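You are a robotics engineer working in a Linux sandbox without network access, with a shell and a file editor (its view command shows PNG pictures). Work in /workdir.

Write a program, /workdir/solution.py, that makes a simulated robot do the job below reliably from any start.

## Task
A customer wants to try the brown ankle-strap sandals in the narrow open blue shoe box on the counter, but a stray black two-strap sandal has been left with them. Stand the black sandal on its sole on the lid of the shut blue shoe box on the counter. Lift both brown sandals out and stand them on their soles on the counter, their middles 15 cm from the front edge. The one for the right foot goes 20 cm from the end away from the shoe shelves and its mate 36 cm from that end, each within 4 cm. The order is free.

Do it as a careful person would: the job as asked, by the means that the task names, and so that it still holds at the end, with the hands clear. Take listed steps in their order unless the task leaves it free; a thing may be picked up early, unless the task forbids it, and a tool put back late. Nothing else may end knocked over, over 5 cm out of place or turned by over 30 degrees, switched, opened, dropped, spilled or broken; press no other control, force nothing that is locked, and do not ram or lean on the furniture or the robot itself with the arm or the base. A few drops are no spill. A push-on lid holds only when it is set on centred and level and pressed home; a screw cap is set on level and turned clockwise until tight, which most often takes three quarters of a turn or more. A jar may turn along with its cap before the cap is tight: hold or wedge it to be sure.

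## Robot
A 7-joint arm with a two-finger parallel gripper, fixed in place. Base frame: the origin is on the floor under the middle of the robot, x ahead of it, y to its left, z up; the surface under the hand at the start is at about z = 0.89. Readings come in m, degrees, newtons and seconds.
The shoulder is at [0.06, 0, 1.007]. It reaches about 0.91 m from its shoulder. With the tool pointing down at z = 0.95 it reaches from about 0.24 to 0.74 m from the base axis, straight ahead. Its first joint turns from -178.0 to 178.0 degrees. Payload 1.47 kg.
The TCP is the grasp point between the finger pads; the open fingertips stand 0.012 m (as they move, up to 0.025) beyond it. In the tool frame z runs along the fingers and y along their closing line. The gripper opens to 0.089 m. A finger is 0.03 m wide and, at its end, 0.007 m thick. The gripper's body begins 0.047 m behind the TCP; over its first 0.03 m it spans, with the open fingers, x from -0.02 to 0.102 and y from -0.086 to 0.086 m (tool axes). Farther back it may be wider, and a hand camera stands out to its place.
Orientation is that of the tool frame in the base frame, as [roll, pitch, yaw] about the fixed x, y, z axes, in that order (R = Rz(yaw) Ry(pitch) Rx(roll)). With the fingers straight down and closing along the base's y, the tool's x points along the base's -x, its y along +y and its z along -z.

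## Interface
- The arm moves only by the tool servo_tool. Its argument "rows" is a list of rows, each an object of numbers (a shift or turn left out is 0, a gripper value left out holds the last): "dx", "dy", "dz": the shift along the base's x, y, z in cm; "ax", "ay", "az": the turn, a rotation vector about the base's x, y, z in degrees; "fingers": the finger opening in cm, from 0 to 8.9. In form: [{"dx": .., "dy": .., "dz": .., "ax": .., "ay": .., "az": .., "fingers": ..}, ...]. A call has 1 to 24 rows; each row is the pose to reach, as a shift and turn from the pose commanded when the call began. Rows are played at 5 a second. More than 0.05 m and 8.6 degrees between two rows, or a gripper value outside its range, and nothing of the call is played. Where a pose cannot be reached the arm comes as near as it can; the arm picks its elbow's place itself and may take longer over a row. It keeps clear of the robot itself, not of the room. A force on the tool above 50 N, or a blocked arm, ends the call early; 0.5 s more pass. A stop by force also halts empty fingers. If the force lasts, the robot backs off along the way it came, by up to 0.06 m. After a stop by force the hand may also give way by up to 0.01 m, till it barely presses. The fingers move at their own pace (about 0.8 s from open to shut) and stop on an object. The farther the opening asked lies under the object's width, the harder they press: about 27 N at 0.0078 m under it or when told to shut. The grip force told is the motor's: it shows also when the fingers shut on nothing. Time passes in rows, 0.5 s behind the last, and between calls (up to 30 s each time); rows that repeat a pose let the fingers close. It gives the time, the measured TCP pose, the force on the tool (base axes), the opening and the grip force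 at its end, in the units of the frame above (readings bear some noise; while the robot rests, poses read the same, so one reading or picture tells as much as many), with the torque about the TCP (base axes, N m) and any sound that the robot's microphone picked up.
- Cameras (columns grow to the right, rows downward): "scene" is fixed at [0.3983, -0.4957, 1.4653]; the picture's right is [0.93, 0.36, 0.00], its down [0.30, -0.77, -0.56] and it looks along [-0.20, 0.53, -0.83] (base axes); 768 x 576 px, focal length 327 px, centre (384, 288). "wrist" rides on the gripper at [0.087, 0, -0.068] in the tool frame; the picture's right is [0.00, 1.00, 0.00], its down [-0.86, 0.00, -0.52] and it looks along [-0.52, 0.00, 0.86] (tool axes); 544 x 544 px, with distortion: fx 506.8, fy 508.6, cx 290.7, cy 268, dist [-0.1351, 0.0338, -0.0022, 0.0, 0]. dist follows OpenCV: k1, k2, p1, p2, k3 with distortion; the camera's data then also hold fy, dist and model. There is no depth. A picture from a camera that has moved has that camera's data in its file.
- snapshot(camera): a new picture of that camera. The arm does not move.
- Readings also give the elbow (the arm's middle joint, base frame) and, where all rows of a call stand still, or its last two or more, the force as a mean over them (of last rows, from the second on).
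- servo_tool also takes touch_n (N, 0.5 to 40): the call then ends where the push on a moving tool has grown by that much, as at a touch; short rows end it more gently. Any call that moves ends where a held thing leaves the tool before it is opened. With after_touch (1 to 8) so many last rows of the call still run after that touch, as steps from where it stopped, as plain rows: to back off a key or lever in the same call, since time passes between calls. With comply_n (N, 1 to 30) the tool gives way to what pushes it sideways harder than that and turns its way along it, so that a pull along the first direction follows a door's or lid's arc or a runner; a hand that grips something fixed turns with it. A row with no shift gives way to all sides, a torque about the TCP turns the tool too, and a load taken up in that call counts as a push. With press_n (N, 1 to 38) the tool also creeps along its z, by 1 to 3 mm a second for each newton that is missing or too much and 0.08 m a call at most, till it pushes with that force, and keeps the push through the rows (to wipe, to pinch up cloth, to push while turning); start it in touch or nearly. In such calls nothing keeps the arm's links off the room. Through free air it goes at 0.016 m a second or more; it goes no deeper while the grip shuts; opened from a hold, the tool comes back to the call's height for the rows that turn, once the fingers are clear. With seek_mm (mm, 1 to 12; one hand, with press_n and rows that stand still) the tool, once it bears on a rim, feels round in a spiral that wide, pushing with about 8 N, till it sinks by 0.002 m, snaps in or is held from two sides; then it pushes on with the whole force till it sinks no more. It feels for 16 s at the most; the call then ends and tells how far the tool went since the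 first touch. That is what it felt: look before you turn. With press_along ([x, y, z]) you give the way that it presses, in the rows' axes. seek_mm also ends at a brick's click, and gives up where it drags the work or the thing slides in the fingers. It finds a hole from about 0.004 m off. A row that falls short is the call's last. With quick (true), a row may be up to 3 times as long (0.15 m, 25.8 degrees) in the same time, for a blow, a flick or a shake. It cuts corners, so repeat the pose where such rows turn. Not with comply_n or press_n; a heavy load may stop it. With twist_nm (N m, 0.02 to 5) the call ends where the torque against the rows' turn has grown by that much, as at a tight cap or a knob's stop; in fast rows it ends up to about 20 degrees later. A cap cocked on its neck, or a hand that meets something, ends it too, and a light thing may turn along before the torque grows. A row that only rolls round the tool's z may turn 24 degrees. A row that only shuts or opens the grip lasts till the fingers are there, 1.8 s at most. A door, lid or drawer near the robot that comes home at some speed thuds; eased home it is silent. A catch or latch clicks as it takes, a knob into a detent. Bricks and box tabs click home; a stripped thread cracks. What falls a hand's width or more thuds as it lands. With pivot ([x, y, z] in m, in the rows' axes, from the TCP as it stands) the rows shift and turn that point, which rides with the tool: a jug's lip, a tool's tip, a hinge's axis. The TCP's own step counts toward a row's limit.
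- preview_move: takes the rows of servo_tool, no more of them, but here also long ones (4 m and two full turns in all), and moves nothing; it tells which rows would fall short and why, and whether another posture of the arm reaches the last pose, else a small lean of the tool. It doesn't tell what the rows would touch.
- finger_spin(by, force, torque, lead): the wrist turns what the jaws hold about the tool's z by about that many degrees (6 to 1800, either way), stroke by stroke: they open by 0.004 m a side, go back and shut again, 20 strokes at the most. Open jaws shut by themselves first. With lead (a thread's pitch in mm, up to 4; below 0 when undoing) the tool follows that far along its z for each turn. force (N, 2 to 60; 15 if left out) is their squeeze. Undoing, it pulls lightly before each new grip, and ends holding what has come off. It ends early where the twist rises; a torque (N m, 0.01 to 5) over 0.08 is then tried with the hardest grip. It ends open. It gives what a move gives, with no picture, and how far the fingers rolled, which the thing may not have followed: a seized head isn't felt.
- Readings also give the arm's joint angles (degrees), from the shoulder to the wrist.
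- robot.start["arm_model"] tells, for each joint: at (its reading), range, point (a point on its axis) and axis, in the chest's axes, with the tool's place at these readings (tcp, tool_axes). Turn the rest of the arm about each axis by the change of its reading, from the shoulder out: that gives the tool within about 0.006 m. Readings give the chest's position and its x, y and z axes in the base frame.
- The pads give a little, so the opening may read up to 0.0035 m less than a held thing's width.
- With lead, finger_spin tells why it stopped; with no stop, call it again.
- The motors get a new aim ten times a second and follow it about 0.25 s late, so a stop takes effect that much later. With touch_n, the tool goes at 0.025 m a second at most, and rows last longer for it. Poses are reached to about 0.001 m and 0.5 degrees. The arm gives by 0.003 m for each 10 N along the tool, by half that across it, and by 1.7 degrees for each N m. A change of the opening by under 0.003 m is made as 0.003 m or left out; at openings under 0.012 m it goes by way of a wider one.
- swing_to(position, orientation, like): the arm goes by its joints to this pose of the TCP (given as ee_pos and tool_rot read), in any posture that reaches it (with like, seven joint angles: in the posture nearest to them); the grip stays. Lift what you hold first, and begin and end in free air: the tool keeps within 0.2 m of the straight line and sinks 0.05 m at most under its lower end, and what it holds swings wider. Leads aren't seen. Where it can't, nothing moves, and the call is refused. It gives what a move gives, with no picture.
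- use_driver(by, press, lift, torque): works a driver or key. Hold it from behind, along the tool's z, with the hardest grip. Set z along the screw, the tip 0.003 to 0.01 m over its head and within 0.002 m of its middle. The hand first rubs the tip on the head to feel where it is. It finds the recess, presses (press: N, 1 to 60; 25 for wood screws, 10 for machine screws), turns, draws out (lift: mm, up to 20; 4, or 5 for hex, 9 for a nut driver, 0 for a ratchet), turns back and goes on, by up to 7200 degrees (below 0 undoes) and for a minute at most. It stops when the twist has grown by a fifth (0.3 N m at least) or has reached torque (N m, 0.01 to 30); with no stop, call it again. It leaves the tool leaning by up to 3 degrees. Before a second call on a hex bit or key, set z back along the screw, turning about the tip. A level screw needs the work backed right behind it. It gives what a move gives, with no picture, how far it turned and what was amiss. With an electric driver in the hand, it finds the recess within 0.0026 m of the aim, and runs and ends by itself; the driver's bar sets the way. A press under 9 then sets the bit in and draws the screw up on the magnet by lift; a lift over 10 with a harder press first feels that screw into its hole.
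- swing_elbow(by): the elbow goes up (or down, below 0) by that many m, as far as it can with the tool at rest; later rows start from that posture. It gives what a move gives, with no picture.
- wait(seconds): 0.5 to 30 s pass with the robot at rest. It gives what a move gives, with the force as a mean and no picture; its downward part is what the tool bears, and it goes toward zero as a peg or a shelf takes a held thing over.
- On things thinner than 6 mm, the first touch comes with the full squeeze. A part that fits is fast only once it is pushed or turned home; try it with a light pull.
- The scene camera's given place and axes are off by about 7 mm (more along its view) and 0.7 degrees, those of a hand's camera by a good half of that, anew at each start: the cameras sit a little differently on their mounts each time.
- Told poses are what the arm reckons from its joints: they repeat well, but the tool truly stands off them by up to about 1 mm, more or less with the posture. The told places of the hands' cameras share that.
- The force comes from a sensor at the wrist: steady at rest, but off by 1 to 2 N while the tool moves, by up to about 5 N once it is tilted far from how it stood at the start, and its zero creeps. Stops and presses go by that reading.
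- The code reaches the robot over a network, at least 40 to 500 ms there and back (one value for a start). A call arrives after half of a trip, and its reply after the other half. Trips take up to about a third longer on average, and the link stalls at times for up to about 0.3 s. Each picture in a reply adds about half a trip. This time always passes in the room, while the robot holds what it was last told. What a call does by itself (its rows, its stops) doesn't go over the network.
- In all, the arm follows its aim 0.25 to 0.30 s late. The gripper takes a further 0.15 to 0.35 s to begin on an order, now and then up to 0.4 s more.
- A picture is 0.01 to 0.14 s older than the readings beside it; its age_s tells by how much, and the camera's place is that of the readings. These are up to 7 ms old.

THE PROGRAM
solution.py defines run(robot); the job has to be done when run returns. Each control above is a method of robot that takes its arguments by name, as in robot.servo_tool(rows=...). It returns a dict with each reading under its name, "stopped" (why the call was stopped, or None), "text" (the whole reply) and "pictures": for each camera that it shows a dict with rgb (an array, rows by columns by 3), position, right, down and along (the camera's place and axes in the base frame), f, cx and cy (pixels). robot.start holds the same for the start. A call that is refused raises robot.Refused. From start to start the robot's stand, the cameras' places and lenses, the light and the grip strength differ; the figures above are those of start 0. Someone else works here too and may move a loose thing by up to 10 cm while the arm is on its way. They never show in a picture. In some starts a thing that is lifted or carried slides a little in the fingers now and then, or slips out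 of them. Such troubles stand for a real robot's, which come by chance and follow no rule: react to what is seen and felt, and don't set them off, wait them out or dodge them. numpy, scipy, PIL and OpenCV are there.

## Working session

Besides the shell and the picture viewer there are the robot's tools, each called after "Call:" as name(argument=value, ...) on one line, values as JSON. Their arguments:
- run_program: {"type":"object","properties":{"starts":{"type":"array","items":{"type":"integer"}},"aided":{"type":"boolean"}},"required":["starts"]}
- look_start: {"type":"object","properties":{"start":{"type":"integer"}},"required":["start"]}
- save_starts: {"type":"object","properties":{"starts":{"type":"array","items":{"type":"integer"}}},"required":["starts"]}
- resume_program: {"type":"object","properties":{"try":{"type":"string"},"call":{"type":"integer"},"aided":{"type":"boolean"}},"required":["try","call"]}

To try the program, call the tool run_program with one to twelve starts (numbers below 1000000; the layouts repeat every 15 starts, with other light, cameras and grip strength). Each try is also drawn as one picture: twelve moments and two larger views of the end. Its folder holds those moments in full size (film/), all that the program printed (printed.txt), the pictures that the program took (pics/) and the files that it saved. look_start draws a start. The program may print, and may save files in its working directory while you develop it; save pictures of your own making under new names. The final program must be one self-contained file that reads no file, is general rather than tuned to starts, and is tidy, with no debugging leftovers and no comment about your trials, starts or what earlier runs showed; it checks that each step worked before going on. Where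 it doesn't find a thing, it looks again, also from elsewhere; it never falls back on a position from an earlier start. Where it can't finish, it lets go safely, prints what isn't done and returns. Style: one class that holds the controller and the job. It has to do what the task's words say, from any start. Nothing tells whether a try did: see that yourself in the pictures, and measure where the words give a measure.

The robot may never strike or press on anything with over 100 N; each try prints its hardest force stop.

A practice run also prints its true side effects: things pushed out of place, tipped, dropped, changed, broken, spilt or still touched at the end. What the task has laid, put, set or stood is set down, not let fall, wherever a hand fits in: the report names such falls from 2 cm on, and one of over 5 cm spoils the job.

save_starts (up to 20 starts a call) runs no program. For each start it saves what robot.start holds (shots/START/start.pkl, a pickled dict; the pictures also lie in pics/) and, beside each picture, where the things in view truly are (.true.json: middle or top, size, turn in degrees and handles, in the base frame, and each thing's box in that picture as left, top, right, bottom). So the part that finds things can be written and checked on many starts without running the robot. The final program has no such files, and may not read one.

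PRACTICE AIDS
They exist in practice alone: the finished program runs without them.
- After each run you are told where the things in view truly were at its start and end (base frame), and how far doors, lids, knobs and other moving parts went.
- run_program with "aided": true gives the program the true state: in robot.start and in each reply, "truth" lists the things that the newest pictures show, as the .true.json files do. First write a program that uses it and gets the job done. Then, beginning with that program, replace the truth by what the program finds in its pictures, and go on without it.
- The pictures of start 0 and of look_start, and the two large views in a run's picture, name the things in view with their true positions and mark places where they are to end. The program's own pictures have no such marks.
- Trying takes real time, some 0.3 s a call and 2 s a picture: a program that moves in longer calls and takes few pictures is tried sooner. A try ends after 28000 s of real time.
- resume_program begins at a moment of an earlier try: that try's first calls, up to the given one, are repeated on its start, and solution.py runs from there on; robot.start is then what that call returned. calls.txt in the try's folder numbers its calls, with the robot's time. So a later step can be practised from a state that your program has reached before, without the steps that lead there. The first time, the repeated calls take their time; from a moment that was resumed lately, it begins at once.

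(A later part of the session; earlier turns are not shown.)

```bash
cd /workdir; sed -n 780,1124p sol.py
```

```text
        """Whether a picture from here shows the sandal where it is believed to be."""
        view = self.snapshot()
        sights = [self.clear_sight(view, sandal.name)]
        old, new = self.judge(sandal, sandal.pose, [view], sights), self.refine(sandal, sandal.pose, [view], sights)
        return new.good and (old.score > 0.85 * new.score or near(old.pose, new.pose, 0.013, 12))

    # ---------------------------------------------------------------- planning

    @staticmethod
    def distance(blocks, pose, points):
        """The least distance from blocks at a pose to these points."""
        local = apply(inv(pose), points).astype(np.float32).T.copy()
        blocks = blocks.astype(np.float32)[..., None]
        outside = np.maximum(np.maximum(blocks[:, 0] - local, local - blocks[:, 1]), 0)
        return np.sqrt(np.square(outside).sum(1).min(initial=1))

    @staticmethod
    def lowest(blocks, pose):
        """The height of the lowest corner of blocks at a pose."""
        return (blocks * pose[2, :3]).min(1).sum(1).min() + pose[2, 3]

    def clearance(self, blocks, pose, points):
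        """The least distance from blocks at a pose to these points and to the counter."""
        return min(self.lowest(blocks, pose) - TOP, self.distance(blocks, pose, points))

    def room(self, pose, opening, points):
        """How much more room than it needs the hand has at a pose."""
        return min(self.clearance(self.fingers(opening), pose, points) - 0.0015,
                   self.clearance(HAND, pose, points) - 0.005)

    def obstacles(self, *but):
        return np.vstack([apply(thing.pose, thing.corners) for thing in self.known() if thing.name not in but])

    def grasps(self, sandal):
        """All ways to hold a sandal, as tool poses in its own frame."""
        shape, side = SANDALS[sandal.kind], sandal.side
        strap_x, strap_width, *_, skew = shape["straps"][0]
        found = []

        def add(cost, tip, approach, closing, width, opening):
            for sign in (1, -1):
                pose = aimed(np.array(tip) - self.fingertip(width) * approach, approach, sign * closing)
                found.append(SimpleNamespace(cost=cost, pose=pose, width=width, opening=opening))

        # By the two edges of the toe strap, as deep as there is room for, with the fingertips just over the footbed.
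        edges = unit((1, skew * side, 0))
        for angle in np.radians(np.arange(-78, 79, 6)):
            approach = apply(frame(turn=angle * edges), -Z)
            middle = strap_x * X + (shape["sole"] + 0.005 + 0.015 * abs(np.sin(angle))) * Z
            for cost, short in ((0, 0.006), (0.6, 0.015)):
                add(cost, middle - short * approach * (1, 1, 0), approach, edges, strap_width - 0.003, 0.065)
        # Across the middle of the sole: from above, as deep as there is room for, or from below.
        for angle in np.radians(np.arange(-40, 41, 10)):
            approach, rise = np.array([np.sin(angle), 0, -np.cos(angle)]), 0.015 * abs(np.sin(angle))
            x = 0.004 + 0.012 * approach[0]
            y = sandal.corners[abs(sandal.corners[:, 0] - x) < 0.015, 1]
            middle, width = (y.min() + y.max()) / 2, np.ptp(y)
            for cost, height in ((0, -0.002), (0.7, 0.002 + rise), (1.2, 0.004 + rise)):
                add(cost + (sandal.kind == "brown"), (x, middle, height), approach, Y, width, OPEN)
            add(1, (x, middle, 0.022), approach * (1, 1, -1), Y, width, OPEN)
        # By the footbed and the underside, from either side.
        for sign in (1, -1):
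            add(2, (shape["waist"], 0.0045 * side, 0.006), sign * Y, Z, 0.009, 0.034)
        return found

    @staticmethod
    def cramped(grasps):
        """Variants of grasps for tight places: less open, shallower and leaning along the closing line."""
        return [SimpleNamespace(cost=grasp.cost + 100 * back + 5 * abs(lean), width=grasp.width,
                                pose=grasp.pose @ frame(PADS) @ frame(-back * Z, lean * X) @ frame(-PADS),
                                opening=min(grasp.opening, grasp.width + 0.018))
                for grasp, back, lean in product(grasps, (0, 0.008), np.radians((0, 10, -10, 20, -20)))]

    def free_grasps(self, sandal, grasps):
        """The grasps that the arm can get to from above. Tight ones and those that have failed cost more."""
        around = self.obstacles(sandal.name)
        everything = np.vstack([around, apply(sandal.pose, sandal.fine.points)])
        free = []
        for grasp in grasps:
            pose = sandal.pose @ grasp.pose
            if pose[2, 2] > -0.4 or self.room(pose, grasp.opening, around) <= 0:
                continue
            path = [pose @ frame(-back * Z) for back in np.linspace(STAND_OFF, 0, 6)]
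            room = min(self.room(pose, grasp.width, around),
                       *(self.room(step, grasp.opening, everything) for step in path))
            if room <= 0:
                continue
            grasp.entry = [self.above(path[0]), path[0], pose]
            if self.posture(grasp.entry) is not None:
                grasp.cost += 1 + pose[2, 2] + 2 * max(0, 1 - room / 0.005)
                grasp.cost += 2 * (self.distance(self.fingers(grasp.opening), pose, self.clutter) < 0.004)
                grasp.cost += sum(near(grasp.pose, miss, 0.002, 2) for miss in sandal.misses)
                free.append(grasp)
        return free

    def goal(self, name):
        """Where a sandal is to stand: along the lid, or on the counter with its toe to the front."""
        if name == "black":
            return self.things["shut box"].pose @ frame(BOXES["shut box"][2] * Z)
        return self.counter @ frame((self.inward * FROM_END[name], FROM_FRONT, 0), -np.pi / 2 * Z)

    def in_the_way(self, name, pose):
        """Whether a sandal at this pose takes up the place of another."""
        return any(near(self.goal(other), pose, 0.11, 180) for other in FROM_END if other != name)

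    def spots(self, sandal, final):
        """Free places for a sandal, with their costs: at its goal, or else on the counter for the while."""
        name = sandal.name
        if not final:
            options = [(6, self.counter @ frame((self.inward * along, FROM_FRONT, 0), heading * Z))
                       for along in np.arange(0.08, 1.1, 0.04) for heading in (-np.pi / 2, np.pi / 2)]
            options = [(cost + 2 * self.in_the_way(name, pose) + 3 * apart(pose, sandal.pose)[0], pose)
                       for cost, pose in options]
        elif name == "black":
            options = [(40 * np.hypot(x, y), self.goal(name) @ frame((x, y, 0), heading * Z))
                       for x in (0, -0.02, 0.02) for y in (0, -0.02, 0.02) for heading in (0, np.pi)]
        else:
            options = [(60 * np.hypot(x, y) + cost, self.goal(name) @ frame((x, y, 0), heading * Z))
                       for x in (0, -0.012, 0.006, 0.012) for y in (0, -0.01, 0.01)
                       for heading, cost in ((0, 0), (np.pi, 4), (0.3, 4), (-0.3, 4))]
        around = self.obstacles(name, "shut box" if final and name == "black" else None)
        return [(cost + 2 * max(0, 1 - self.distance(sandal.blocks, pose, self.clutter) / 0.01), pose)
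                for cost, pose in options if self.distance(sandal.blocks, pose, around) > (0.01 if final else 0.04)]

    def route(self, sandal, grasp, start, end):
        """A low way for the tool, from above one pose to above another, that clears everything."""
        around = np.vstack([self.obstacles(sandal.name), self.clutter])
        hand = np.vstack([HAND, self.fingers(grasp.width)])
        poses, heights = [start, *between(start, end, 0.035, 14)], []
        for pose in poses:
            pose = raised(pose, CRUISE + 0.1)
            while (spare := min(self.clearance(hand, pose, around) - 0.02,
                                self.clearance(sandal.blocks, pose @ inv(grasp.pose), around) - 0.025)) > 0.003:
                pose = frame(-spare * Z) @ pose
            heights.append(pose[2, 3])
        heights = np.minimum(np.maximum.accumulate(heights), np.maximum.accumulate(heights[::-1])[::-1])
        return [raised(pose, height) for pose, height in zip(poses, heights)]

    def set_downs(self, sandal, grasps, final):
        """Ways to set a sandal down, cheapest first.

        Where the hand can't stand it flat, it comes down rolled a little and settles, turning in the
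        fingers. Away from its goal it may also be left on its side. The tool is at end when the sandal
        first touches and at low when it has settled, or when fingertips that stand out below it touch.
        """
        rolls = (0, 5, 10, 15, 20, 25) if final else (0, 15, 30, 45, 90, 105, 120, 135)
        spots, options = self.spots(sandal, final), []
        for roll in np.union1d(rolls, np.negative(rolls)):
            rolled = frame(turn=np.radians(roll) * X)
            rolled = frame(-apply(rolled, sandal.corners)[:, 2].min() * Z) @ rolled
            for grasp in grasps:
                end = rolled @ grasp.pose
                sink = max(0, (end @ frame(PADS) - grasp.pose @ frame(PADS))[2, 3]) if final else 0
                gap = max(0, sink - self.lowest(self.fingers(grasp.width), end))
                low = frame((gap - sink) * Z) @ end
                if gap > 0.014 or self.lowest(HAND, low) < 0.006:
                    continue
                end = raised(end, low[2, 3])
                for cost, spot in spots:
                    cost += grasp.cost + 50 * gap + abs(roll) / (15 if final else 30)
                    cost += apart(sandal.pose @ grasp.pose, spot @ end)[1] / 180
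                    options.append(SimpleNamespace(cost=cost, grasp=grasp, spot=spot, end=spot @ end,
                                                   low=spot @ low, rest=spot @ end @ inv(grasp.pose)))
        return sorted(options, key=lambda option: option.cost)

    def plan(self, sandal, grasps, to_goal=True):
        """The cheapest way to carry a sandal to its goal or, failing that, to a free spot. None if there is none."""
        around = self.obstacles(sandal.name)
        for final in (True, False) if to_goal else (False,):
            solved = 0
            for plan in self.set_downs(sandal, grasps, final):
                grasp, away = plan.grasp, plan.low @ frame(-0.06 * Z)
                if min(self.room(pose, grasp.opening, around) for pose in (plan.low, away)) < 0:
                    continue
                if (solved := solved + 1) > 150:
                    break
                if self.posture([plan.low, away]) is None:
                    continue
                plan.way = self.route(sandal, grasp, sandal.pose @ grasp.pose, plan.end)
                path = [*plan.way, plan.low, away, self.above(away)]
                if self.held:
                    if self.can_follow(path, np.radians(self.state["joint angles"])):
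                        return plan
                elif (joints := self.posture(grasp.entry + path)) is not None:
                    plan.joints = joints
                    return plan
        return None

    def plan_for(self, sandal):
        """A way to take a sandal from where it lies, with room for the hand if there is any."""
        return (self.plan(sandal, self.free_grasps(sandal, self.grasps(sandal)))
                or self.plan(sandal, self.free_grasps(sandal, self.cramped(self.grasps(sandal)))))

    # ---------------------------------------------------------------- handling

    def pick(self, sandal, plan):
        """Grip a sandal and lift it. False if it wasn't where it had been seen or the fingers missed it."""
        grasp = plan.grasp
        high, before, pose = grasp.entry
        if not (self.swing(high, plan.joints)
                and self.move_by_way_of([before], opening=grasp.opening) and self.still_there(sandal)):
            return False
        self.feel_toward(pose)
        if near(self.tool, pose, 0.006, 3) and (sandal.misses or self.still_there(sandal)):
            self.set_fingers(0)
            if 0.7 * grasp.width < self.state["grip_width"] < grasp.width + 0.008:
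                self.held, self.hold = sandal, SimpleNamespace(**vars(grasp))
                self.move_by_way_of(plan.way[:1], step=0.015)
                return True
            self.set_fingers(grasp.opening)
        self.move_by_way_of([before], step=0.02)
        return False

    def watch(self):
        """See how the sandal now sits in the fingers. Gives the view, or None if the sandal has slipped out."""
        sandal, hold = self.held, self.hold
        sandal.pose = self.tool @ inv(hold.pose)
        if self.state["grip_width"] < 0.35 * hold.width:
            sandal.lost_at = frame((TOP + 0.05 - sandal.pose[2, 3]) * Z) @ sandal.pose
            self.held = sandal.pose = None
            return None
        view = self.snapshot()
        old, new = [fit(sandal, sandal.pose, [view], [view.depth]) for fit in (self.judge, self.refine)]
        if new.good and new.quality > old.quality + 0.05:
            sandal.pose, hold.pose = new.pose, inv(new.pose) @ self.tool
        return view

    def lid_below(self, view):
        """Whether the view past the held sandal, as far as it can tell, shows the lid where it was."""
        lid = self.things["shut box"]
        sight = cv2.erode(self.clear_sight(view, lid.name), np.ones((15, 15)))
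        fit = self.judge(lid, lid.pose, [view], [sight])
        return fit.quality > 0.55 or fit.seen < 3000

    def carry(self, sandal):
        """Carry the held sandal to its place and lower it till it rests, planning anew whenever it slides."""
        to_goal = True
        for _ in range(6):
            if not (plan := self.watch() and self.plan(sandal, [self.hold], to_goal)):
                break
            arrived = self.move_by_way_of(plan.way)
            if not (view := self.watch()):
                break
            if plan.spot[2, 3] > TOP + 0.05 and not self.lid_below(view):
                to_goal = False
            elif arrived and near(plan.end @ inv(self.hold.pose), plan.rest, 0.012, 8):
                self.feel_toward(frame(-0.015 * Z) @ plan.low, force=6)
                if not self.watch():
                    break
                if near(sandal.pose, plan.rest, 0.016, 13) or near(sandal.pose, plan.spot, 0.016, 13):
                    self.release()
                    break
                self.move_by_way_of(plan.way[-1:], step=0.015)
        if self.held:
            self.let_go()

    def release(self):
        """Open the fingers and draw them back."""
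        self.set_fingers(self.hold.opening)
        self.held.lost_at = None
        self.held = None
        self.move_by_way_of([self.tool @ frame(-0.06 * Z)], step=0.015)

    def let_go(self):
        """Lower the held sandal onto whatever is below it, and release it there."""
        self.feel_toward(frame((TOP - self.tool[2, 3]) * Z) @ self.tool)
        self.held.pose = self.tool @ inv(self.hold.pose)
        self.release()

    # ---------------------------------------------------------------- the job

    def in_place(self, name):
        """Whether a sandal, as last seen, stands on its sole where it belongs, and didn't just fall there."""
        sandal = self.things[name]
        if sandal.pose is None or sandal.lost_at is not None:
            return False
        if name == "black" and self.things["shut box"].pose is None:
            return False
        local = inv(self.goal(name)) @ sandal.pose
        if local[2, 2] < np.cos(np.radians(8)) or abs(local[2, 3]) > 0.01:
            return False
        if name == "black":
            return np.all(abs(apply(local, sandal.corners)[:, :2]) < np.array(BOXES["shut box"][:2]) / 2 + 0.005)
        return np.hypot(*local[:2, 3]) < 0.026

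    def must_wait(self, sandal):
        """Whether another sandal lies on this one or in its place, and so has to go first."""
        for other in self.known(but=sandal.name):
            if other.kind != "box" and other.pose[2, 3] > sandal.pose[2, 3] + 0.01:
                if any(self.distance(sandal.blocks, frame(up * Z) @ sandal.pose, apply(other.pose, other.corners)) == 0
                       for up in (0.03, 0.06, 0.09)):
                    return True
        return not self.spots(sandal, final=True) and not self.in_the_way(sandal.name, sandal.pose)

    def relocate(self, name):
        """One attempt at taking a sandal to its place. False if there is no way to at present."""
        if name == "black" and not self.locate("shut box"):
            return False
        sandal = self.things[name]
        plan = None if self.must_wait(sandal) else self.plan_for(sandal)
        if plan is None:
            return False
        if self.pick(sandal, plan):
            self.carry(sandal)
        else:
            sandal.misses.append(plan.grasp.pose)
        return True

    def work(self):
        """Go on until every sandal has been seen in its place since the hand last touched anything."""
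        if not self.survey():
            print("The counter's end and the two shoe boxes were not all found.")
            return
        tries = dict.fromkeys(DUTIES, 0)
        queue = list(DUTIES)
        while queue:
            name = queue.pop(0)
            found = self.locate(name)
            if self.in_place(name) or tries[name] >= MOST_TRIES:
                continue
            if found and self.relocate(name):
                tries[name] += 1
                queue = [name] + sorted((other for other in DUTIES if other != name), key=self.in_place)
            else:
                tries[name] += 2
                queue.append(name)

    def withdraw(self):
        """Set down whatever is still held and take the hand clear."""
        if self.held:
            self.let_go()
        self.rise()

    def run(self):
        for stage in (self.work, self.withdraw):
            try:
                stage()
            except self.robot.Refused as refusal:
                print("The robot refused a move:", refusal)
        for name, duty in DUTIES.items():
            print("Done:" if self.in_place(name) else "Not done:", duty)


def run(robot):
    SandalJob(robot).run()
```

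```bash
cd /workdir; cut -c1-190 runs/018_start24/log.txt | head -150; ls runs/018_start24
```

```text
will drop/test flip
counter True 6 [ -91.5 -544.3] -45.0 wood [167.4 134.4  96.2] mount [ 0.  -3.8  3.2]
  rec shut box True 6 q0.84 s89 [849.3 191.2  50. ] y-45 t0 ERR [ 0.2  1.6 -0.  -0.2  0. ] 2.0s
  rec open box True 6 q0.41 s20 [610.4 191.2  50. ] y135 t0 5.0s
LOCATE black t 13.2
  rec open box True 3 q0.49 s102 [609.  189.9  50. ] y135 t0 ERR [-1.1  0.3 -0.   0.3  0. ] 5.3s
  rec black True 3 q0.68 s75 [608.4 190.3 127.2] y-135 t0 ERR [-1.7  0.7  1.2 -0.2  0.3] 5.4s
LOCATE shut box t 23.4
  rec shut box True 3 q0.88 s388 [849.  190.6  50. ] y-45 t0 ERR [-0.1  1.  -0.  -0.4  0. ] 1.8s
  plan 49 cost 0.00 w60 z [  0.   0. -10.] x [-10.   0.   0.] rest [849.  190.6 126. ] y-45 t0  h [144, 143, 142] 0.6s
  there True q 0.62 0.69 ratio 0.87 [8.2 7.6]
  there True q 0.67 0.72 ratio 0.87 [2.8 7.6]
  fingers 0 0.0609 26.4 [0.1, 0.0, 2.2]
  watch w60.9 q 0.47 0.65 SLID [ 0.9 11.7] old  [-1.7 -0.5  2.5 -0.3  0.4] new [613.4 190.9 149.1] y-136 t12 ERR [ 3.4 -0.1  1.1 -0.9 12. ]
  plan 1 cost 0.00 w60 z [-2.   0.  -9.8] x [-9.8 -0.1  2. ] rest [849.  190.6 129.2] y135 t0  h [161, 157, 145] 0.0s
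  watch w60.9 q 0.54 0.61 SLID [1.1 0.8] old  [ -0.3   3.2   2.   -0.4 -11.9] new [848.7 191.6 148.6] y135 t1 ERR [ -1.1   4.1   1.6  -0.4 -11.2]
  lid True 0.94 70
  stop stopped in row 6: the force on the tool changed by as much as was asked; the commanded pos short [15.3  0.2] F [-0.1, 0.0, -0.3] []
  watch w60.9 q 0.32 0.60 SLID [ 6.4 10.1] old  [-1.7 -0.7  5.2 -2.4 -0.4] new [850.1 189.9 126.4] y134 t11 ERR [ 0.3 -1.8  2.4 -2.8  9.7]
LOCATE black t 57.2
  no view (array([ 0.6, -0.1,  1. ]), array([-0.4, -0.3, -1. ]), 0.36)
  rec shut box True 3 q0.84 s165 [849.6 190.7  50. ] y135 t0 ERR [-0.2  0.4 -0.  -0.1  0. ] 1.2s
  rec black True 3 q0.69 s44 [849.7 192.7 125.6] y137 t1 ERR [ 0.6  1.7  1.6 -0.3  1.2] 2.6s
LOCATE right t 63.6
  rec open box True 3 q0.60 s125 [609.2 190.   50. ] y135 t0 ERR [-0.2 -0.3 -0.  -0.   0. ] 2.8s
  rec right True 3 q0.71 s26 [650.5 190.6  41.4] y135 t88 ERR [-0.6 -0.4  0.4  0.4  0.2] 6.9s
  rec left True 3 q0.74 s27 [567.5 190.7  41.8] y135 t89 ERR [-0.9  0.4  0.8 -0.3  0.7] 7.5s
  plan 14 cost 0.31 w33 z [ 0.9  9.7 -2.1] x [0.2 2.1 9.8] rest [193.3 150.   35.7] y135 t15  h [202, 203, 123, 96, 81] 0.4s
  there True q 0.76 0.83 ratio 0.87 [4.6 2.7]
  there True q 0.66 0.74 ratio 0.84 [7.8 3.8]
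  fingers 0 0.032 23.2 [0.0, -0.2, -0.7]
  watch w32.0 q 0.60 0.64  [0.8 0.8] old  [-0.9 -0.7  0.4 -0.3  0.7] new [650.3 191.5 166.5] y136 t87 ERR [-1.5 -0.2  0.5 -0.4  0.1]
  plan 1 cost 0.31 w33 z [ 0.9  9.7 -2.1] x [0.2 2.1 9.8] rest [193.3 150.   35.7] y135 t15  h [203, 203, 132, 97, 81] 0.1s
  stop stopped in row 15: the force on the tool changed by as much as was asked; the commanded po short [38.2  0.2] F [0.5, 0.0, -1.2] []
  TEST DROP flipped [329.8 129.8  78.2]
  LOST 0.0
LOCATE right t 110.7
  rec right False 3 q0.38 s0 None 2.0s
  rec right False 4 q0.41 s0 None 2.3s
  rec right False 3 q0.39 s0 None 2.0s
LOCATE left t 141.2
  rec open box True 3 q0.79 s98 [608.8 190.8  50. ] y135 t0 ERR [-0.5  0.5 -0.  -0.4  0. ] 2.2s
  rec left True 3 q0.71 s17 [567.3 190.6  41.6] y135 t89 ERR [-1.1  0.2  0.6 -0.5  0.7] 2.1s
  rec right False 3 q0.23 s1 None 1.7s
  plan 14 cost 0.31 w33 z [ 0.9 -9.7 -2.1] x [ 0.2 -2.1  9.8] rest [366.7 150.   35.7] y135 t15  h [202, 180, 106] 0.1s
  there True q 0.81 0.87 ratio 0.91 [4.2 2.8]
  there True q 0.71 0.72 ratio 0.90 [3.9 2.7]
  fingers 0 0.0326 27.7 [0.4, 0.5, -0.3]
  watch w32.0 q 0.59 0.74 SLID [6.5 8.7] old  [-0.3  1.3  7.9  1.5  6.7] new [570.  191.7 164. ] y136 t80 ERR [ 2.4  2.1  6.   2.7 -1.8]
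  plan 1 cost 0.31 w33 z [ 1.2 -9.3 -3.5] x [ 0.  -3.5  9.4] rest [362.3 150.   29.5] y135 t5  h [207, 195, 101, 91] 0.0s
  watch w31.6 q 0.76 0.84 SLID [5.5 5.1] old  [-3.1 -0.2 -3.1 -1.   2.7] new [362.7 150.9  85.5] y135 t3 ERR [-2.7  0.9  1.5 -0.6  0.9]
  stop stopped in row 4: the force on the tool changed by as much as was asked; the commanded pos short [60.4  2.2] F [0.2, 0.4, -2.6] []
  watch w31.3 q 0.76 0.81 SLID [1.5 1.5] old  [-1.4  0.4  0.5  0.2 -2.3] new [364.9 152.3  76.9] y137 t4 ERR [-1.3  1.5  0.9  0.8 -1.6]
  watch w31.3 q 0.80 0.81  [0.6 0.5] old  [-1.6  1.5  0.7  1.1 -1.1] new [362.7 152.2  83. ] y136 t3 ERR [-2.   1.5  1.   0.7 -0.8]
  plan 1 cost 0.31 w33 z [ 1.2 -9.1 -4. ] x [-0.4 -4.1  9.1] rest [362.3 150.   29.5] y135 t5  h [90] 0.0s
  watch w31.3 q 0.76 0.78  [0.5 1.4] old  [-0.6  1.3  0.4  0.8 -0.7] new [362.3 150.1  78.2] y135 t7 ERR [-0.3  1.5  0.2  0.6  0.6]
  stop stopped in row 5: the force on the tool changed by as much as was asked; the commanded pos short [58.1  1.7] F [0.2, 0.3, -2.7] []
  watch w31.3 q 0.79 0.81  [0.2 0.5] old  [-0.8  1.7 -0.1  1.  -2.1] new [364.9 150.3  69. ] y136 t5 ERR [-0.5  1.7 -0.   1.  -1.7]
  watch w31.3 q 0.77 0.79  [0.3 0.6] old  [-0.2  1.7  0.2  0.9 -1.1] new [362.4 150.3  78.2] y135 t5 ERR [-0.2  1.7  0.2  0.9 -0.6]
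  plan 1 cost 0.31 w33 z [ 1.2 -9.1 -4. ] x [-0.4 -4.1  9.1] rest [362.3 150.   29.5] y135 t5  h [90] 0.1s
  watch w31.3 q 0.78 0.80  [0.8 1. ] old  [-0.8  1.   0.3  0.9 -0.9] new [362.4 150.5  77.6] y135 t6 ERR [-0.9  1.2  0.6  0.8 -0.1]
  stop stopped in row 6: the force on the tool changed by as much as was asked; the commanded pos short [50.9  0.5] F [0.0, 1.3, -1.3] []
  watch w31.3 q 0.75 0.80 SLID [2.5 2.5] old  [-0.1  1.4 -1.4  1.2 -2.9] new [362.5 150.2  62.7] y136 t7 ERR [-0.1  1.6  0.7  1.6 -1.2]
  watch w31.3 q 0.73 0.78  [1.3 3.7] old  [ 0.9  1.4  0.7  2.2 -1.8] new [362.7 149.9  79.3] y135 t10 ERR [1.5 1.3 1.3 2.1 1.8]
  plan 1 cost 0.31 w33 z [ 1.3 -9.2 -3.8] x [-0.8 -3.9  9.2] rest [362.3 150.   29.5] y135 t5  h [90] 0.0s
  watch w31.3 q 0.73 0.79 SLID [1.3 2.4] old  [-0.1  1.3  0.2  2.3 -1. ] new [363.  149.3  77. ] y135 t7 ERR [ 0.4  0.7 -1.   2.1  1.3]
  stop stopped in row 5: the force on the tool changed by as much as was asked; the commanded pos short [53.9  1.9] F [0.2, 0.3, -2.3] []
  watch w31.3 q 0.75 0.76  [1. 2.] old  [ 1.1  0.6 -1.2  3.   1.2] new [364.8 149.6  63.2] y136 t5 ERR [ 0.8  1.  -1.8  3.3 -0.8]
  watch w31.3 q 0.75 0.78  [2.6 3.2] old  [ 1.3  0.3 -0.5  2.9  1. ] new [360.3 150.7  79. ] y133 t5 ERR [-1.6  1.3  1.   0.9 -1.4]
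  plan 1 cost 0.31 w33 z [ 1.3 -9.3 -3.4] x [-0.8 -3.5  9.3] rest [362.3 150.   29.5] y135 t5  h [90] 0.0s
  watch w31.3 q 0.75 0.77  [0.7 1.6] old  [ 1.1  0.6 -0.8  2.7  1.3] new [361.  150.5  77.6] y134 t4 ERR [ 0.6  1.2 -1.4  1.7  0.3]
  stop stopped in row 5: the force on the tool changed by as much as was asked; the commanded pos short [52.7  0.7] F [0.5, 0.3, -1.9] []
  watch w30.9 q 0.75 0.76  [4.1 3.1] old  [ 1.8 -0.1 -1.3  3.8  0.2] new [359.3 152.1  65.3] y133 t4 ERR [-1.2  1.3  1.3  1.7 -0.8]
  watch w31.3 q 0.74 0.77  [1.6 1.8] old  [ 2.   0.4 -2.3  3.3  0.2] new [361.4 149.6  78.5] y135 t5 ERR [ 1.7  1.  -1.5  2.7 -0.1]
  plan 1 cost 0.31 w33 z [ 1.3 -9.3 -3.4] x [-0.8 -3.5  9.3] rest [362.3 150.   29.5] y135 t5  h [92] 0.0s
  watch w31.3 q 0.75 0.78  [2.9 2.7] old  [ 2.1  0.6 -1.6  3.8  0.1] new [359.7 151.7  78.9] y132 t5 ERR [-0.1  1.7 -0.1  1.4 -0.4]
  stop stopped in row 5: the force on the tool changed by as much as was asked; the commanded pos short [52.6  0.5] F [-0.1, -0.2, -2.5] []
  watch w30.9 q 0.74 0.78  [3.4 3.2] old  [ 2.6  0.4 -1.5  3.8 -1.2] new [359.9 151.9  64.2] y132 t4 ERR [ 0.1  1.9  0.2  1.3 -1.8]
  LET GO
  stop stopped in row 6: the force on the tool changed by as much as was asked; the commanded pos short [74.3  0.7] F [0.1, 0.0, -1.4] []
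  fingers 0.065 0.0649 0.0 [0.2, 0.6, 1.4]
LOCATE left t 204.7
  rec left True 3 q0.80 s58 [362.  149.8  65.3] y134 t10 ERR [-2.   1.2  0.3  0.2  0.5] 1.8s
  rec right False 3 q0.50 s1 None 1.5s
  plan 91 cost 0.01 w33 z [ 0.2 -2.1 -9.8] x [-0.9  9.7 -2.1] rest [360. 150.  26.] y135 t0  h [89] 1.8s
  there True q 0.78 0.84 ratio 0.90 [3.3 1.4]
  there True q 0.56 0.73 ratio 0.74 [3.4 1.1]
  fingers 0 0.0313 27.2 [-0.2, 0.9, -0.5]
  watch w31.3 q 0.58 0.66 SLID [4.  1.8] old  [-3.5 -1.3  1.   0.3 -0.5] new [364.3 151.   78.8] y134 t10 ERR [-1.1 -0.5 -1.2  0.5 -1. ]
  plan 1 cost 0.01 w33 z [ 0.4 -1.8 -9.8] x [-0.8  9.8 -1.8] rest [360. 150.  26.] y135 t0  h [91] 0.0s
  watch w31.3 q 0.57 0.60  [0.8 1. ] old  [-1.   0.1 -1.4  0.2 -0.5] new [360.2 150.4  78. ] y135 t1 ERR [-1.   0.4 -1.   0.1  0.4]
  stop stopped in row 6: the force on the tool changed by as much as was asked; the commanded pos short [46.5  0.4] F [0.3, 0.1, -1.7] []
  watch w30.9 q 0.50 0.56 SLID [ 6.5 11.7] old  [-0.4 -0.9 -9.6  0.8 -6.7] new [361.2 150.1  57.6] y135 t11 ERR [ 0.7 -0.7 -9.4  0.9  4.3]
  watch w30.9 q 0.48 0.51  [1.5 1.7] old  [ 0.3 -0.4 -8.3  0.9  4.8] new [361.5 150.   75.8] y135 t13 ERR [ 1.  -0.7 -9.2  1.4  6.4]
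  plan 1 cost 0.01 w33 z [  0.3   0.2 -10. ] x [-0.8 10.   0.2] rest [360. 150.  26.] y135 t0  h [100] 0.0s
  watch w30.9 q 0.53 0.66 SLID [10.1 10.4] old  [ -1.3  -1.2  -9.8  -0.7 -10.6] new [360.9 149.8  83.8] y136 t10 ERR [-1.  -1.  -1.2 -0.2 -1. ]
  watch w30.9 q 0.63 0.66  [0.4 0.7] old  [-1.  -1.  -0.2 -0.2 -1. ] new [360.9 149.6  83.4] y136 t11 ERR [-1.  -1.1 -0.6  0.1 -0.4]
  plan 1 cost 0.01 w33 z [ 1.6 -1.  -9.8] x [-0.7  9.9 -1.2] rest [360. 150.  26.] y135 t0  h [94] 0.0s
  watch w30.9 q 0.63 0.65  [1.  0.6] old  [-0.9 -0.4 -0.1  0.1 -1.7] new [358.9 150.5  76.9] y135 t1 ERR [-1.6 -0.2 -0.1  0.1 -1.3]
  stop stopped in row 6: the force on the tool changed by as much as was asked; the commanded pos short [47.5  0.8] F [0.1, 0.2, -1.7] []
  watch w30.3 q 0.59 0.65 SLID [3.9 5.4] old  [ 0.4 -1.1 -4.8  1.1 -4.3] new [361.2 149.2  61.8] y136 t6 ERR [ 1.4 -2.2 -2.2  2.1  0.7]
  watch w29.9 q 0.62 0.65  [1.7 2.6] old  [ 1.3 -2.7 -3.5  2.1  1.1] new [359.7 148.   78.7] y134 t6 ERR [-0.1 -3.4 -2.3 -0.1  2.4]
  plan 1 cost 0.01 w33 z [ 2.3 -0.4 -9.7] x [-0.5 10.  -0.5] rest [360. 150.  26.] y135 t0  h [96] 0.0s
  watch w29.9 q 0.61 0.67 SLID [1.1 0.8] old  [-0.  -2.1 -2.8  2.  -3.8] new [360.4 151.1  76.6] y135 t0 ERR [ 0.6 -1.7 -2.4  2.3 -3.5]
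  stop stopped in row 8: the force on the tool changed by as much as was asked; the commanded pos short [40.3  0.4] F [-0.9, 1.2, -0.4] []
  watch w28.9 q 0.54 0.60 SLID [4.2 7.3] old  [ 3.5 -3.2 -9.2  4.  -7.3] new [360.2 149.3  53.2] y135 t8 ERR [ 4.  -2.8 -7.8  3.6 -0.2]
  watch w28.6 q 0.57 0.60  [0.6 1.2] old  [ 4.5 -2.6 -9.3  4.2 -1.2] new [362.4 152.1  76.7] y135 t9 ERR [ 4.7 -2.9 -9.3  3.6 -0.2]
  plan 1 cost 0.01 w33 z [ 2.7  0.8 -9.6] x [-0.5 10.   0.8] rest [360. 150.  26.] y135 t0  h [99] 0.0s
  watch w28.6 q 0.57 0.62  [1.  2.3] old  [ 2.9 -2.3 -9.4  2.8 -6.6] new [359.3 149.4  76.9] y134 t2 ERR [  3.1  -2.7 -10.1   2.3  -4.6]
  stop stopped in row 8: the force on the tool changed by as much as was asked; the commanded pos short [39.   0.3] F [-1.2, 2.1, 1.1] []
  watch w27.5 q 0.54 0.57  [1.2 2.3] old  [  3.   -1.9 -12.9   3.9  -9.7] new [361.  148.9  51.2] y136 t2 ERR [  4.   -2.5 -11.8   4.9  -8. ]
  watch w20.7 q 0.38 0.63 SLID [ 9.8 29.4] old  [  6.    1.  -32.9   7.3 -29. ] new [352.6 154.4  78.9] y125 t28 ERR [ -2.2   5.1 -29.1  -2.9  -1.4]
  plan 1 cost 0.01 w33 z [ 2.5  5.6 -7.9] x [-2.2  8.3  5.2] rest [360. 150.  26.] y135 t0  h [108, 94] 0.0s
  watch w20.7 q 0.59 0.66 SLID [3.7 4.6] old  [-16.5   8.2 -29.3 -19.9 -36.9] new [364.4 149.5  76.7] y138 t3 ERR [-11.6   7.3 -28.3 -16.6 -33.8]
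  stop stopped in row 5: the force on the tool changed by as much as was asked; the commanded pos short [51.   0.1] F [-0.2, 0.9, -1.1] []
  watch w20.7 q 0.65 0.65  [1.  1.7] old  [-11.4   7.7 -28.  -15.6 -33.9] new [364.6 147.9  63.9] y139 t3 ERR [-11.4   7.1 -27.1 -15.2 -33.6]
  LET GO
  stop stopped in row 6: the force on the tool changed by as much as was asked; the commanded pos short [77.   0.1] F [-0.2, 1.4, -1.1] []
  fingers 0.065 0.0653 0.1 [-0.2, 0.5, 1.0]
LOCATE left t 263.3
  rec left True 3 q0.81 s60 [365.3 157.8  64.6] y142 t11 ERR [-2.9  0.7  0.6  0.8  0.6] 1.9s
  rec right False 3 q0.05 s1 None 1.6s
  plan 100 cost 0.00 w33 z [ 0.2 -2.1 -9.8] x [-0.9  9.7 -2.1] rest [360. 150.  26.] y135 t0  h [99] 2.1s
  there True q 0.80 0.88 ratio 0.90 [3.8 2.4]
  there True q 0.64 0.78 ratio 0.80 [3.  0.6]
  fingers 0 0.0323 27.6 [0.5, 0.2, -0.7]
  watch w31.3 q 0.58 0.65 SLID [2.9 0.9] old  [-3.  -0.7  1.8 -0.2  0.4] new [366.6 158.5  80.6] y142 t10 ERR [-1.7  0.  -0.4 -0.3 -0.5]
  plan 1 cost 0.00 w33 z [ 0.2 -1.9 -9.8] x [-0.9  9.8 -1.9] rest [360. 150.  26.] y135 t0  h [100] 0.0s
  watch w31.3 q 0.55 0.58  [0.9 0.5] old  [-2.1  0.4 -1.1 -0.1  0.1] new [361.2 150.4  75.3] y134 t0 ERR [-1.4  0.4 -1.7 -0.6  0.3]
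  stop stopped in row 5: the force on the tool changed by as much as was asked; the commanded pos short [49.7  0.3] F [0.1, -0.2, -2.2] []
  watch w31.3 q 0.55 0.63 SLID [6.5 5.3] old  [-1.8 -1.  -6.  -0.1 -4.7] new [359.3 150.4  66.4] y134 t6 ERR [-2.6 -0.3 -0.6 -0.8  0.6]
  watch w31.3 q 0.61 0.64  [1.2 1.4] old  [-2.3  0.6 -0.2 -0.9  0.1] new [358.3 150.3  82.7] y133 t6 ERR [-2.9  0.3  0.7 -1.6  1.3]
  plan 1 cost 0.00 w33 z [ 1.  -2.3 -9.7] x [-0.9  9.7 -2.4] rest [360. 150.  26.] y135 t0  h [93] 0.0s
  watch w31.3 q 0.55 0.58  [1.2 0.4] old  [-3.   0.4  0.1 -1.  -0.7] new [360.2 150.4  75.2] y135 t0 ERR [-2.4  0.4 -0.8 -1.3 -0.6]
  stop stopped in row 5: the force on the tool changed by as much as was asked; the commanded pos short [52.7  0.8] F [0.2, 0.0, -2.2] []
  watch w31.3 q 0.56 0.61  [0.7 0.9] old  [-2.5 -0.3 -1.8 -0.4 -1.5] new [360.2 149.7  64.4] y136 t1 ERR [-3.2 -1.1 -1.6 -0.4 -0.6]
  watch w30.9 q 0.57 0.61  [1.1 2.2] old  [-2.5  0.5 -2.  -1.2 -1.4] new [359.  150.2  76.1] y134 t2 ERR [-2.9  0.8 -1.9 -1.6 -0.3]
  plan 1 cost 0.00 w33 z [ 1.  -2.3 -9.7] x [-0.9  9.7 -2.4] rest [360. 150.  26.] y135 t0  h [93] 0.0s
  watch w30.9 q 0.55 0.62 SLID [3.8 4.1] old  [-2.5 -0.3 -1.5 -1.1 -2. ] new [356.7 149.9  78.5] y132 t3 ERR [-5.9 -0.1  0.5 -3.7  1.2]
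  stop stopped in row 5: the force on the tool changed by as much as was asked; the commanded pos short [52.4  0.1] F [0.3, 0.2, -2.4] []
  watch w30.9 q 0.58 0.63  [2.9 2.1] old  [-5.3  0.2 -0.6 -3.7  0.2] new [359.  149.3  65.5] y134 t4 ERR [-2.9 -0.  -0.5 -2.1  1.3]
  watch w30.9 q 0.57 0.61  [1.1 1.5] old  [-5.8 -0.5 -0.6 -3.7  0.1] new [357.3 150.7  78.9] y132 t4 ERR [-5.3 -0.7 -0.1 -3.5  1.5]
  plan 1 cost 0.00 w33 z [ 1.6 -2.1 -9.7] x [-1.2  9.7 -2.3] rest [360. 150.  26.] y135 t0  h [93] 0.0s
  watch w30.9 q 0.59 0.62  [1.8 1.9] old  [-5.9  0.2 -0.3 -3.1 -1.8] new [361.  150.   76.7] y136 t1 ERR [-4.5 -0.  -0.3 -1.7 -0.6]
  stop stopped in row 5: the force on the tool changed by as much as was asked; the commanded pos short [52.2  0.7] F [0.5, 0.0, -2.1] []
  watch w30.9 q 0.53 0.62 SLID [2.3 3.8] old  [-5.8  0.8 -0.3 -3.6 -2.4] new [363.1 150.   65. ] y138 t3 ERR [-3.7 -0.   1.  -1.2  0.4]
  watch w30.9 q 0.55 0.58  [1.8 2.7] old  [-4.  -0.2  0.1 -1.   0.3] new [359.5 148.4  77.4] y136 t4 ERR [-5.2  0.5  1.4 -2.4  1.7]
  plan 1 cost 0.00 w33 z [ 2.  -2.2 -9.5] x [-0.7  9.7 -2.4] rest [360. 150.  26.] y135 t0  h [94] 0.0s
  watch w30.9 q 0.53 0.61 SLID [2.  1.9] old  [-3.5 -1.  -0.6 -0.8 -1.9] new [360.8 150.6  78.2] y134 t2 ERR [-3.2 -0.8  1.2 -1.5 -0.2]
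  stop stopped in row 6: the force on the tool changed by as much as was asked; the commanded pos short [45.8  0.7] F [-0.1, 0.9, -1.4] []
calls.txt
d01_recblack.jpg
d02_there.jpg
d03_there.jpg
d04_watch.jpg
d05_watch.jpg
d06_watch.jpg
d07_recblack.jpg
d08_recright.jpg
d09_recleft.jpg
d100_watch.jpg
d101_watch.jpg
d102_watch.jpg
d103_recleft.jpg
d104_recright.jpg
d105_there.jpg
d106_recleft.jpg
d107_recright.jpg
d108_there.jpg
d109_watch.jpg
d10_there.jpg
d110_watch.jpg
d111_watch.jpg
d112_watch.jpg
d113_watch.jpg
d114_watch.jpg
d115_watch.jpg
d116_watch.jpg
d117_watch.jpg
d118_watch.jpg
d119_watch.jpg
d11_there.jpg
d120_watch.jpg
d121_watch.jpg
d122_watch.jpg
d123_watch.jpg
d124_watch.jpg
d125_watch.jpg
d126_watch.jpg
d127_recleft.jpg
d128_recright.jpg
d129_recleft.jpg
d12_watch.jpg
d130_recright.jpg
d131_recright.jpg
d132_recright.jpg
d133_recblack.jpg
d134_recleft.jpg
d135_recright.jpg
d136_recright.jpg
d137_recright.jpg
d138_recleft.jpg
d139_recright.jpg
d13_recright.jpg
d140_recright.jpg
d141_recright.jpg
d14_recright.jpg
d15_recright.jpg
d16_recleft.jpg
d17_recright.jpg
d18_there.jpg
d19_there.jpg
d20_watch.jpg
d21_watch.jpg
d22_watch.jpg
d23_watch.jpg
d24_watch.jpg
d25_watch.jpg
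d26_watch.jpg
d27_watch.jpg
d28_watch.jpg
d29_watch.jpg
d30_watch.jpg
d31_watch.jpg
d32_watch.jpg
d33_watch.jpg
d34_watch.jpg
d35_watch.jpg
d36_watch.jpg
d37_watch.jpg
d38_recleft.jpg
d39_recright.jpg
d40_there.jpg
d41_there.jpg
d42_watch.jpg
d43_watch.jpg
d44_watch.jpg
d45_watch.jpg
d46_watch.jpg
d47_watch.jpg
d48_watch.jpg
d49_watch.jpg
d50_watch.jpg
d51_watch.jpg
d52_watch.jpg
d53_watch.jpg
d54_watch.jpg
d55_watch.jpg
d56_watch.jpg
d57_watch.jpg
d58_watch.jpg
d59_recleft.jpg
d60_recright.jpg
d61_there.jpg
d62_there.jpg
d63_watch.jpg
d64_watch.jpg
d65_watch.jpg
d66_watch.jpg
d67_watch.jpg
d68_watch.jpg
d69_watch.jpg
d70_watch.jpg
d71_watch.jpg
d72_watch.jpg
d73_watch.jpg
d74_watch.jpg
d75_watch.jpg
d76_watch.jpg
d77_watch.jpg
d78_watch.jpg
d79_watch.jpg
d80_watch.jpg
d81_recleft.jpg
d82_recright.jpg
d83_there.jpg
d84_there.jpg
d85_watch.jpg
d86_watch.jpg
d87_watch.jpg
d88_watch.jpg
d89_watch.jpg
d90_watch.jpg
d91_watch.jpg
d92_watch.jpg
d93_watch.jpg
d94_watch.jpg
d95_watch.jpg
d96_watch.jpg
d97_watch.jpg
d98_watch.jpg
d99_watch.jpg
film
film.png
log.txt
n100.pkl
n101.pkl
n102.pkl
n103.pkl
n104.pkl
n108.pkl
n109.pkl
n110.pkl
n111.pkl
n112.pkl
n113.pkl
n114.pkl
n115.pkl
n116.pkl
n117.pkl
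n118.pkl
n119.pkl
n120.pkl
n121.pkl
n122.pkl
n123.pkl
n124.pkl
n125.pkl
n126.pkl
n127.pkl
n13.pkl
n131.pkl
n135.pkl
n136.pkl
n137.pkl
n138.pkl
n139.pkl
n14.pkl
n140.pkl
n141.pkl
n142.pkl
n143.pkl
n144.pkl
n145.pkl
n146.pkl
n147.pkl
n148.pkl
n149.pkl
n15.pkl
n150.pkl
n151.pkl
n152.pkl
n153.pkl
n16.pkl
n17.pkl
n24.pkl
n25.pkl
n26.pkl
n40.pkl
n41.pkl
n42.pkl
n43.pkl
n44.pkl
n45.pkl
n46.pkl
n47.pkl
n48.pkl
n49.pkl
n50.pkl
n51.pkl
n52.pkl
n53.pkl
n54.pkl
n55.pkl
n56.pkl
n57.pkl
n58.pkl
n59.pkl
n63.pkl
n64.pkl
n65.pkl
n66.pkl
n67.pkl
n68.pkl
n69.pkl
n70.pkl
n71.pkl
n72.pkl
n73.pkl
n74.pkl
n75.pkl
n76.pkl
n77.pkl
n78.pkl
n79.pkl
n80.pkl
n81.pkl
n85.pkl
n86.pkl
n87.pkl
n88.pkl
n89.pkl
n90.pkl
n91.pkl
n92.pkl
n93.pkl
n94.pkl
n95.pkl
n96.pkl
n97.pkl
n98.pkl
n99.pkl
pics
printed.txt
solution.py
```

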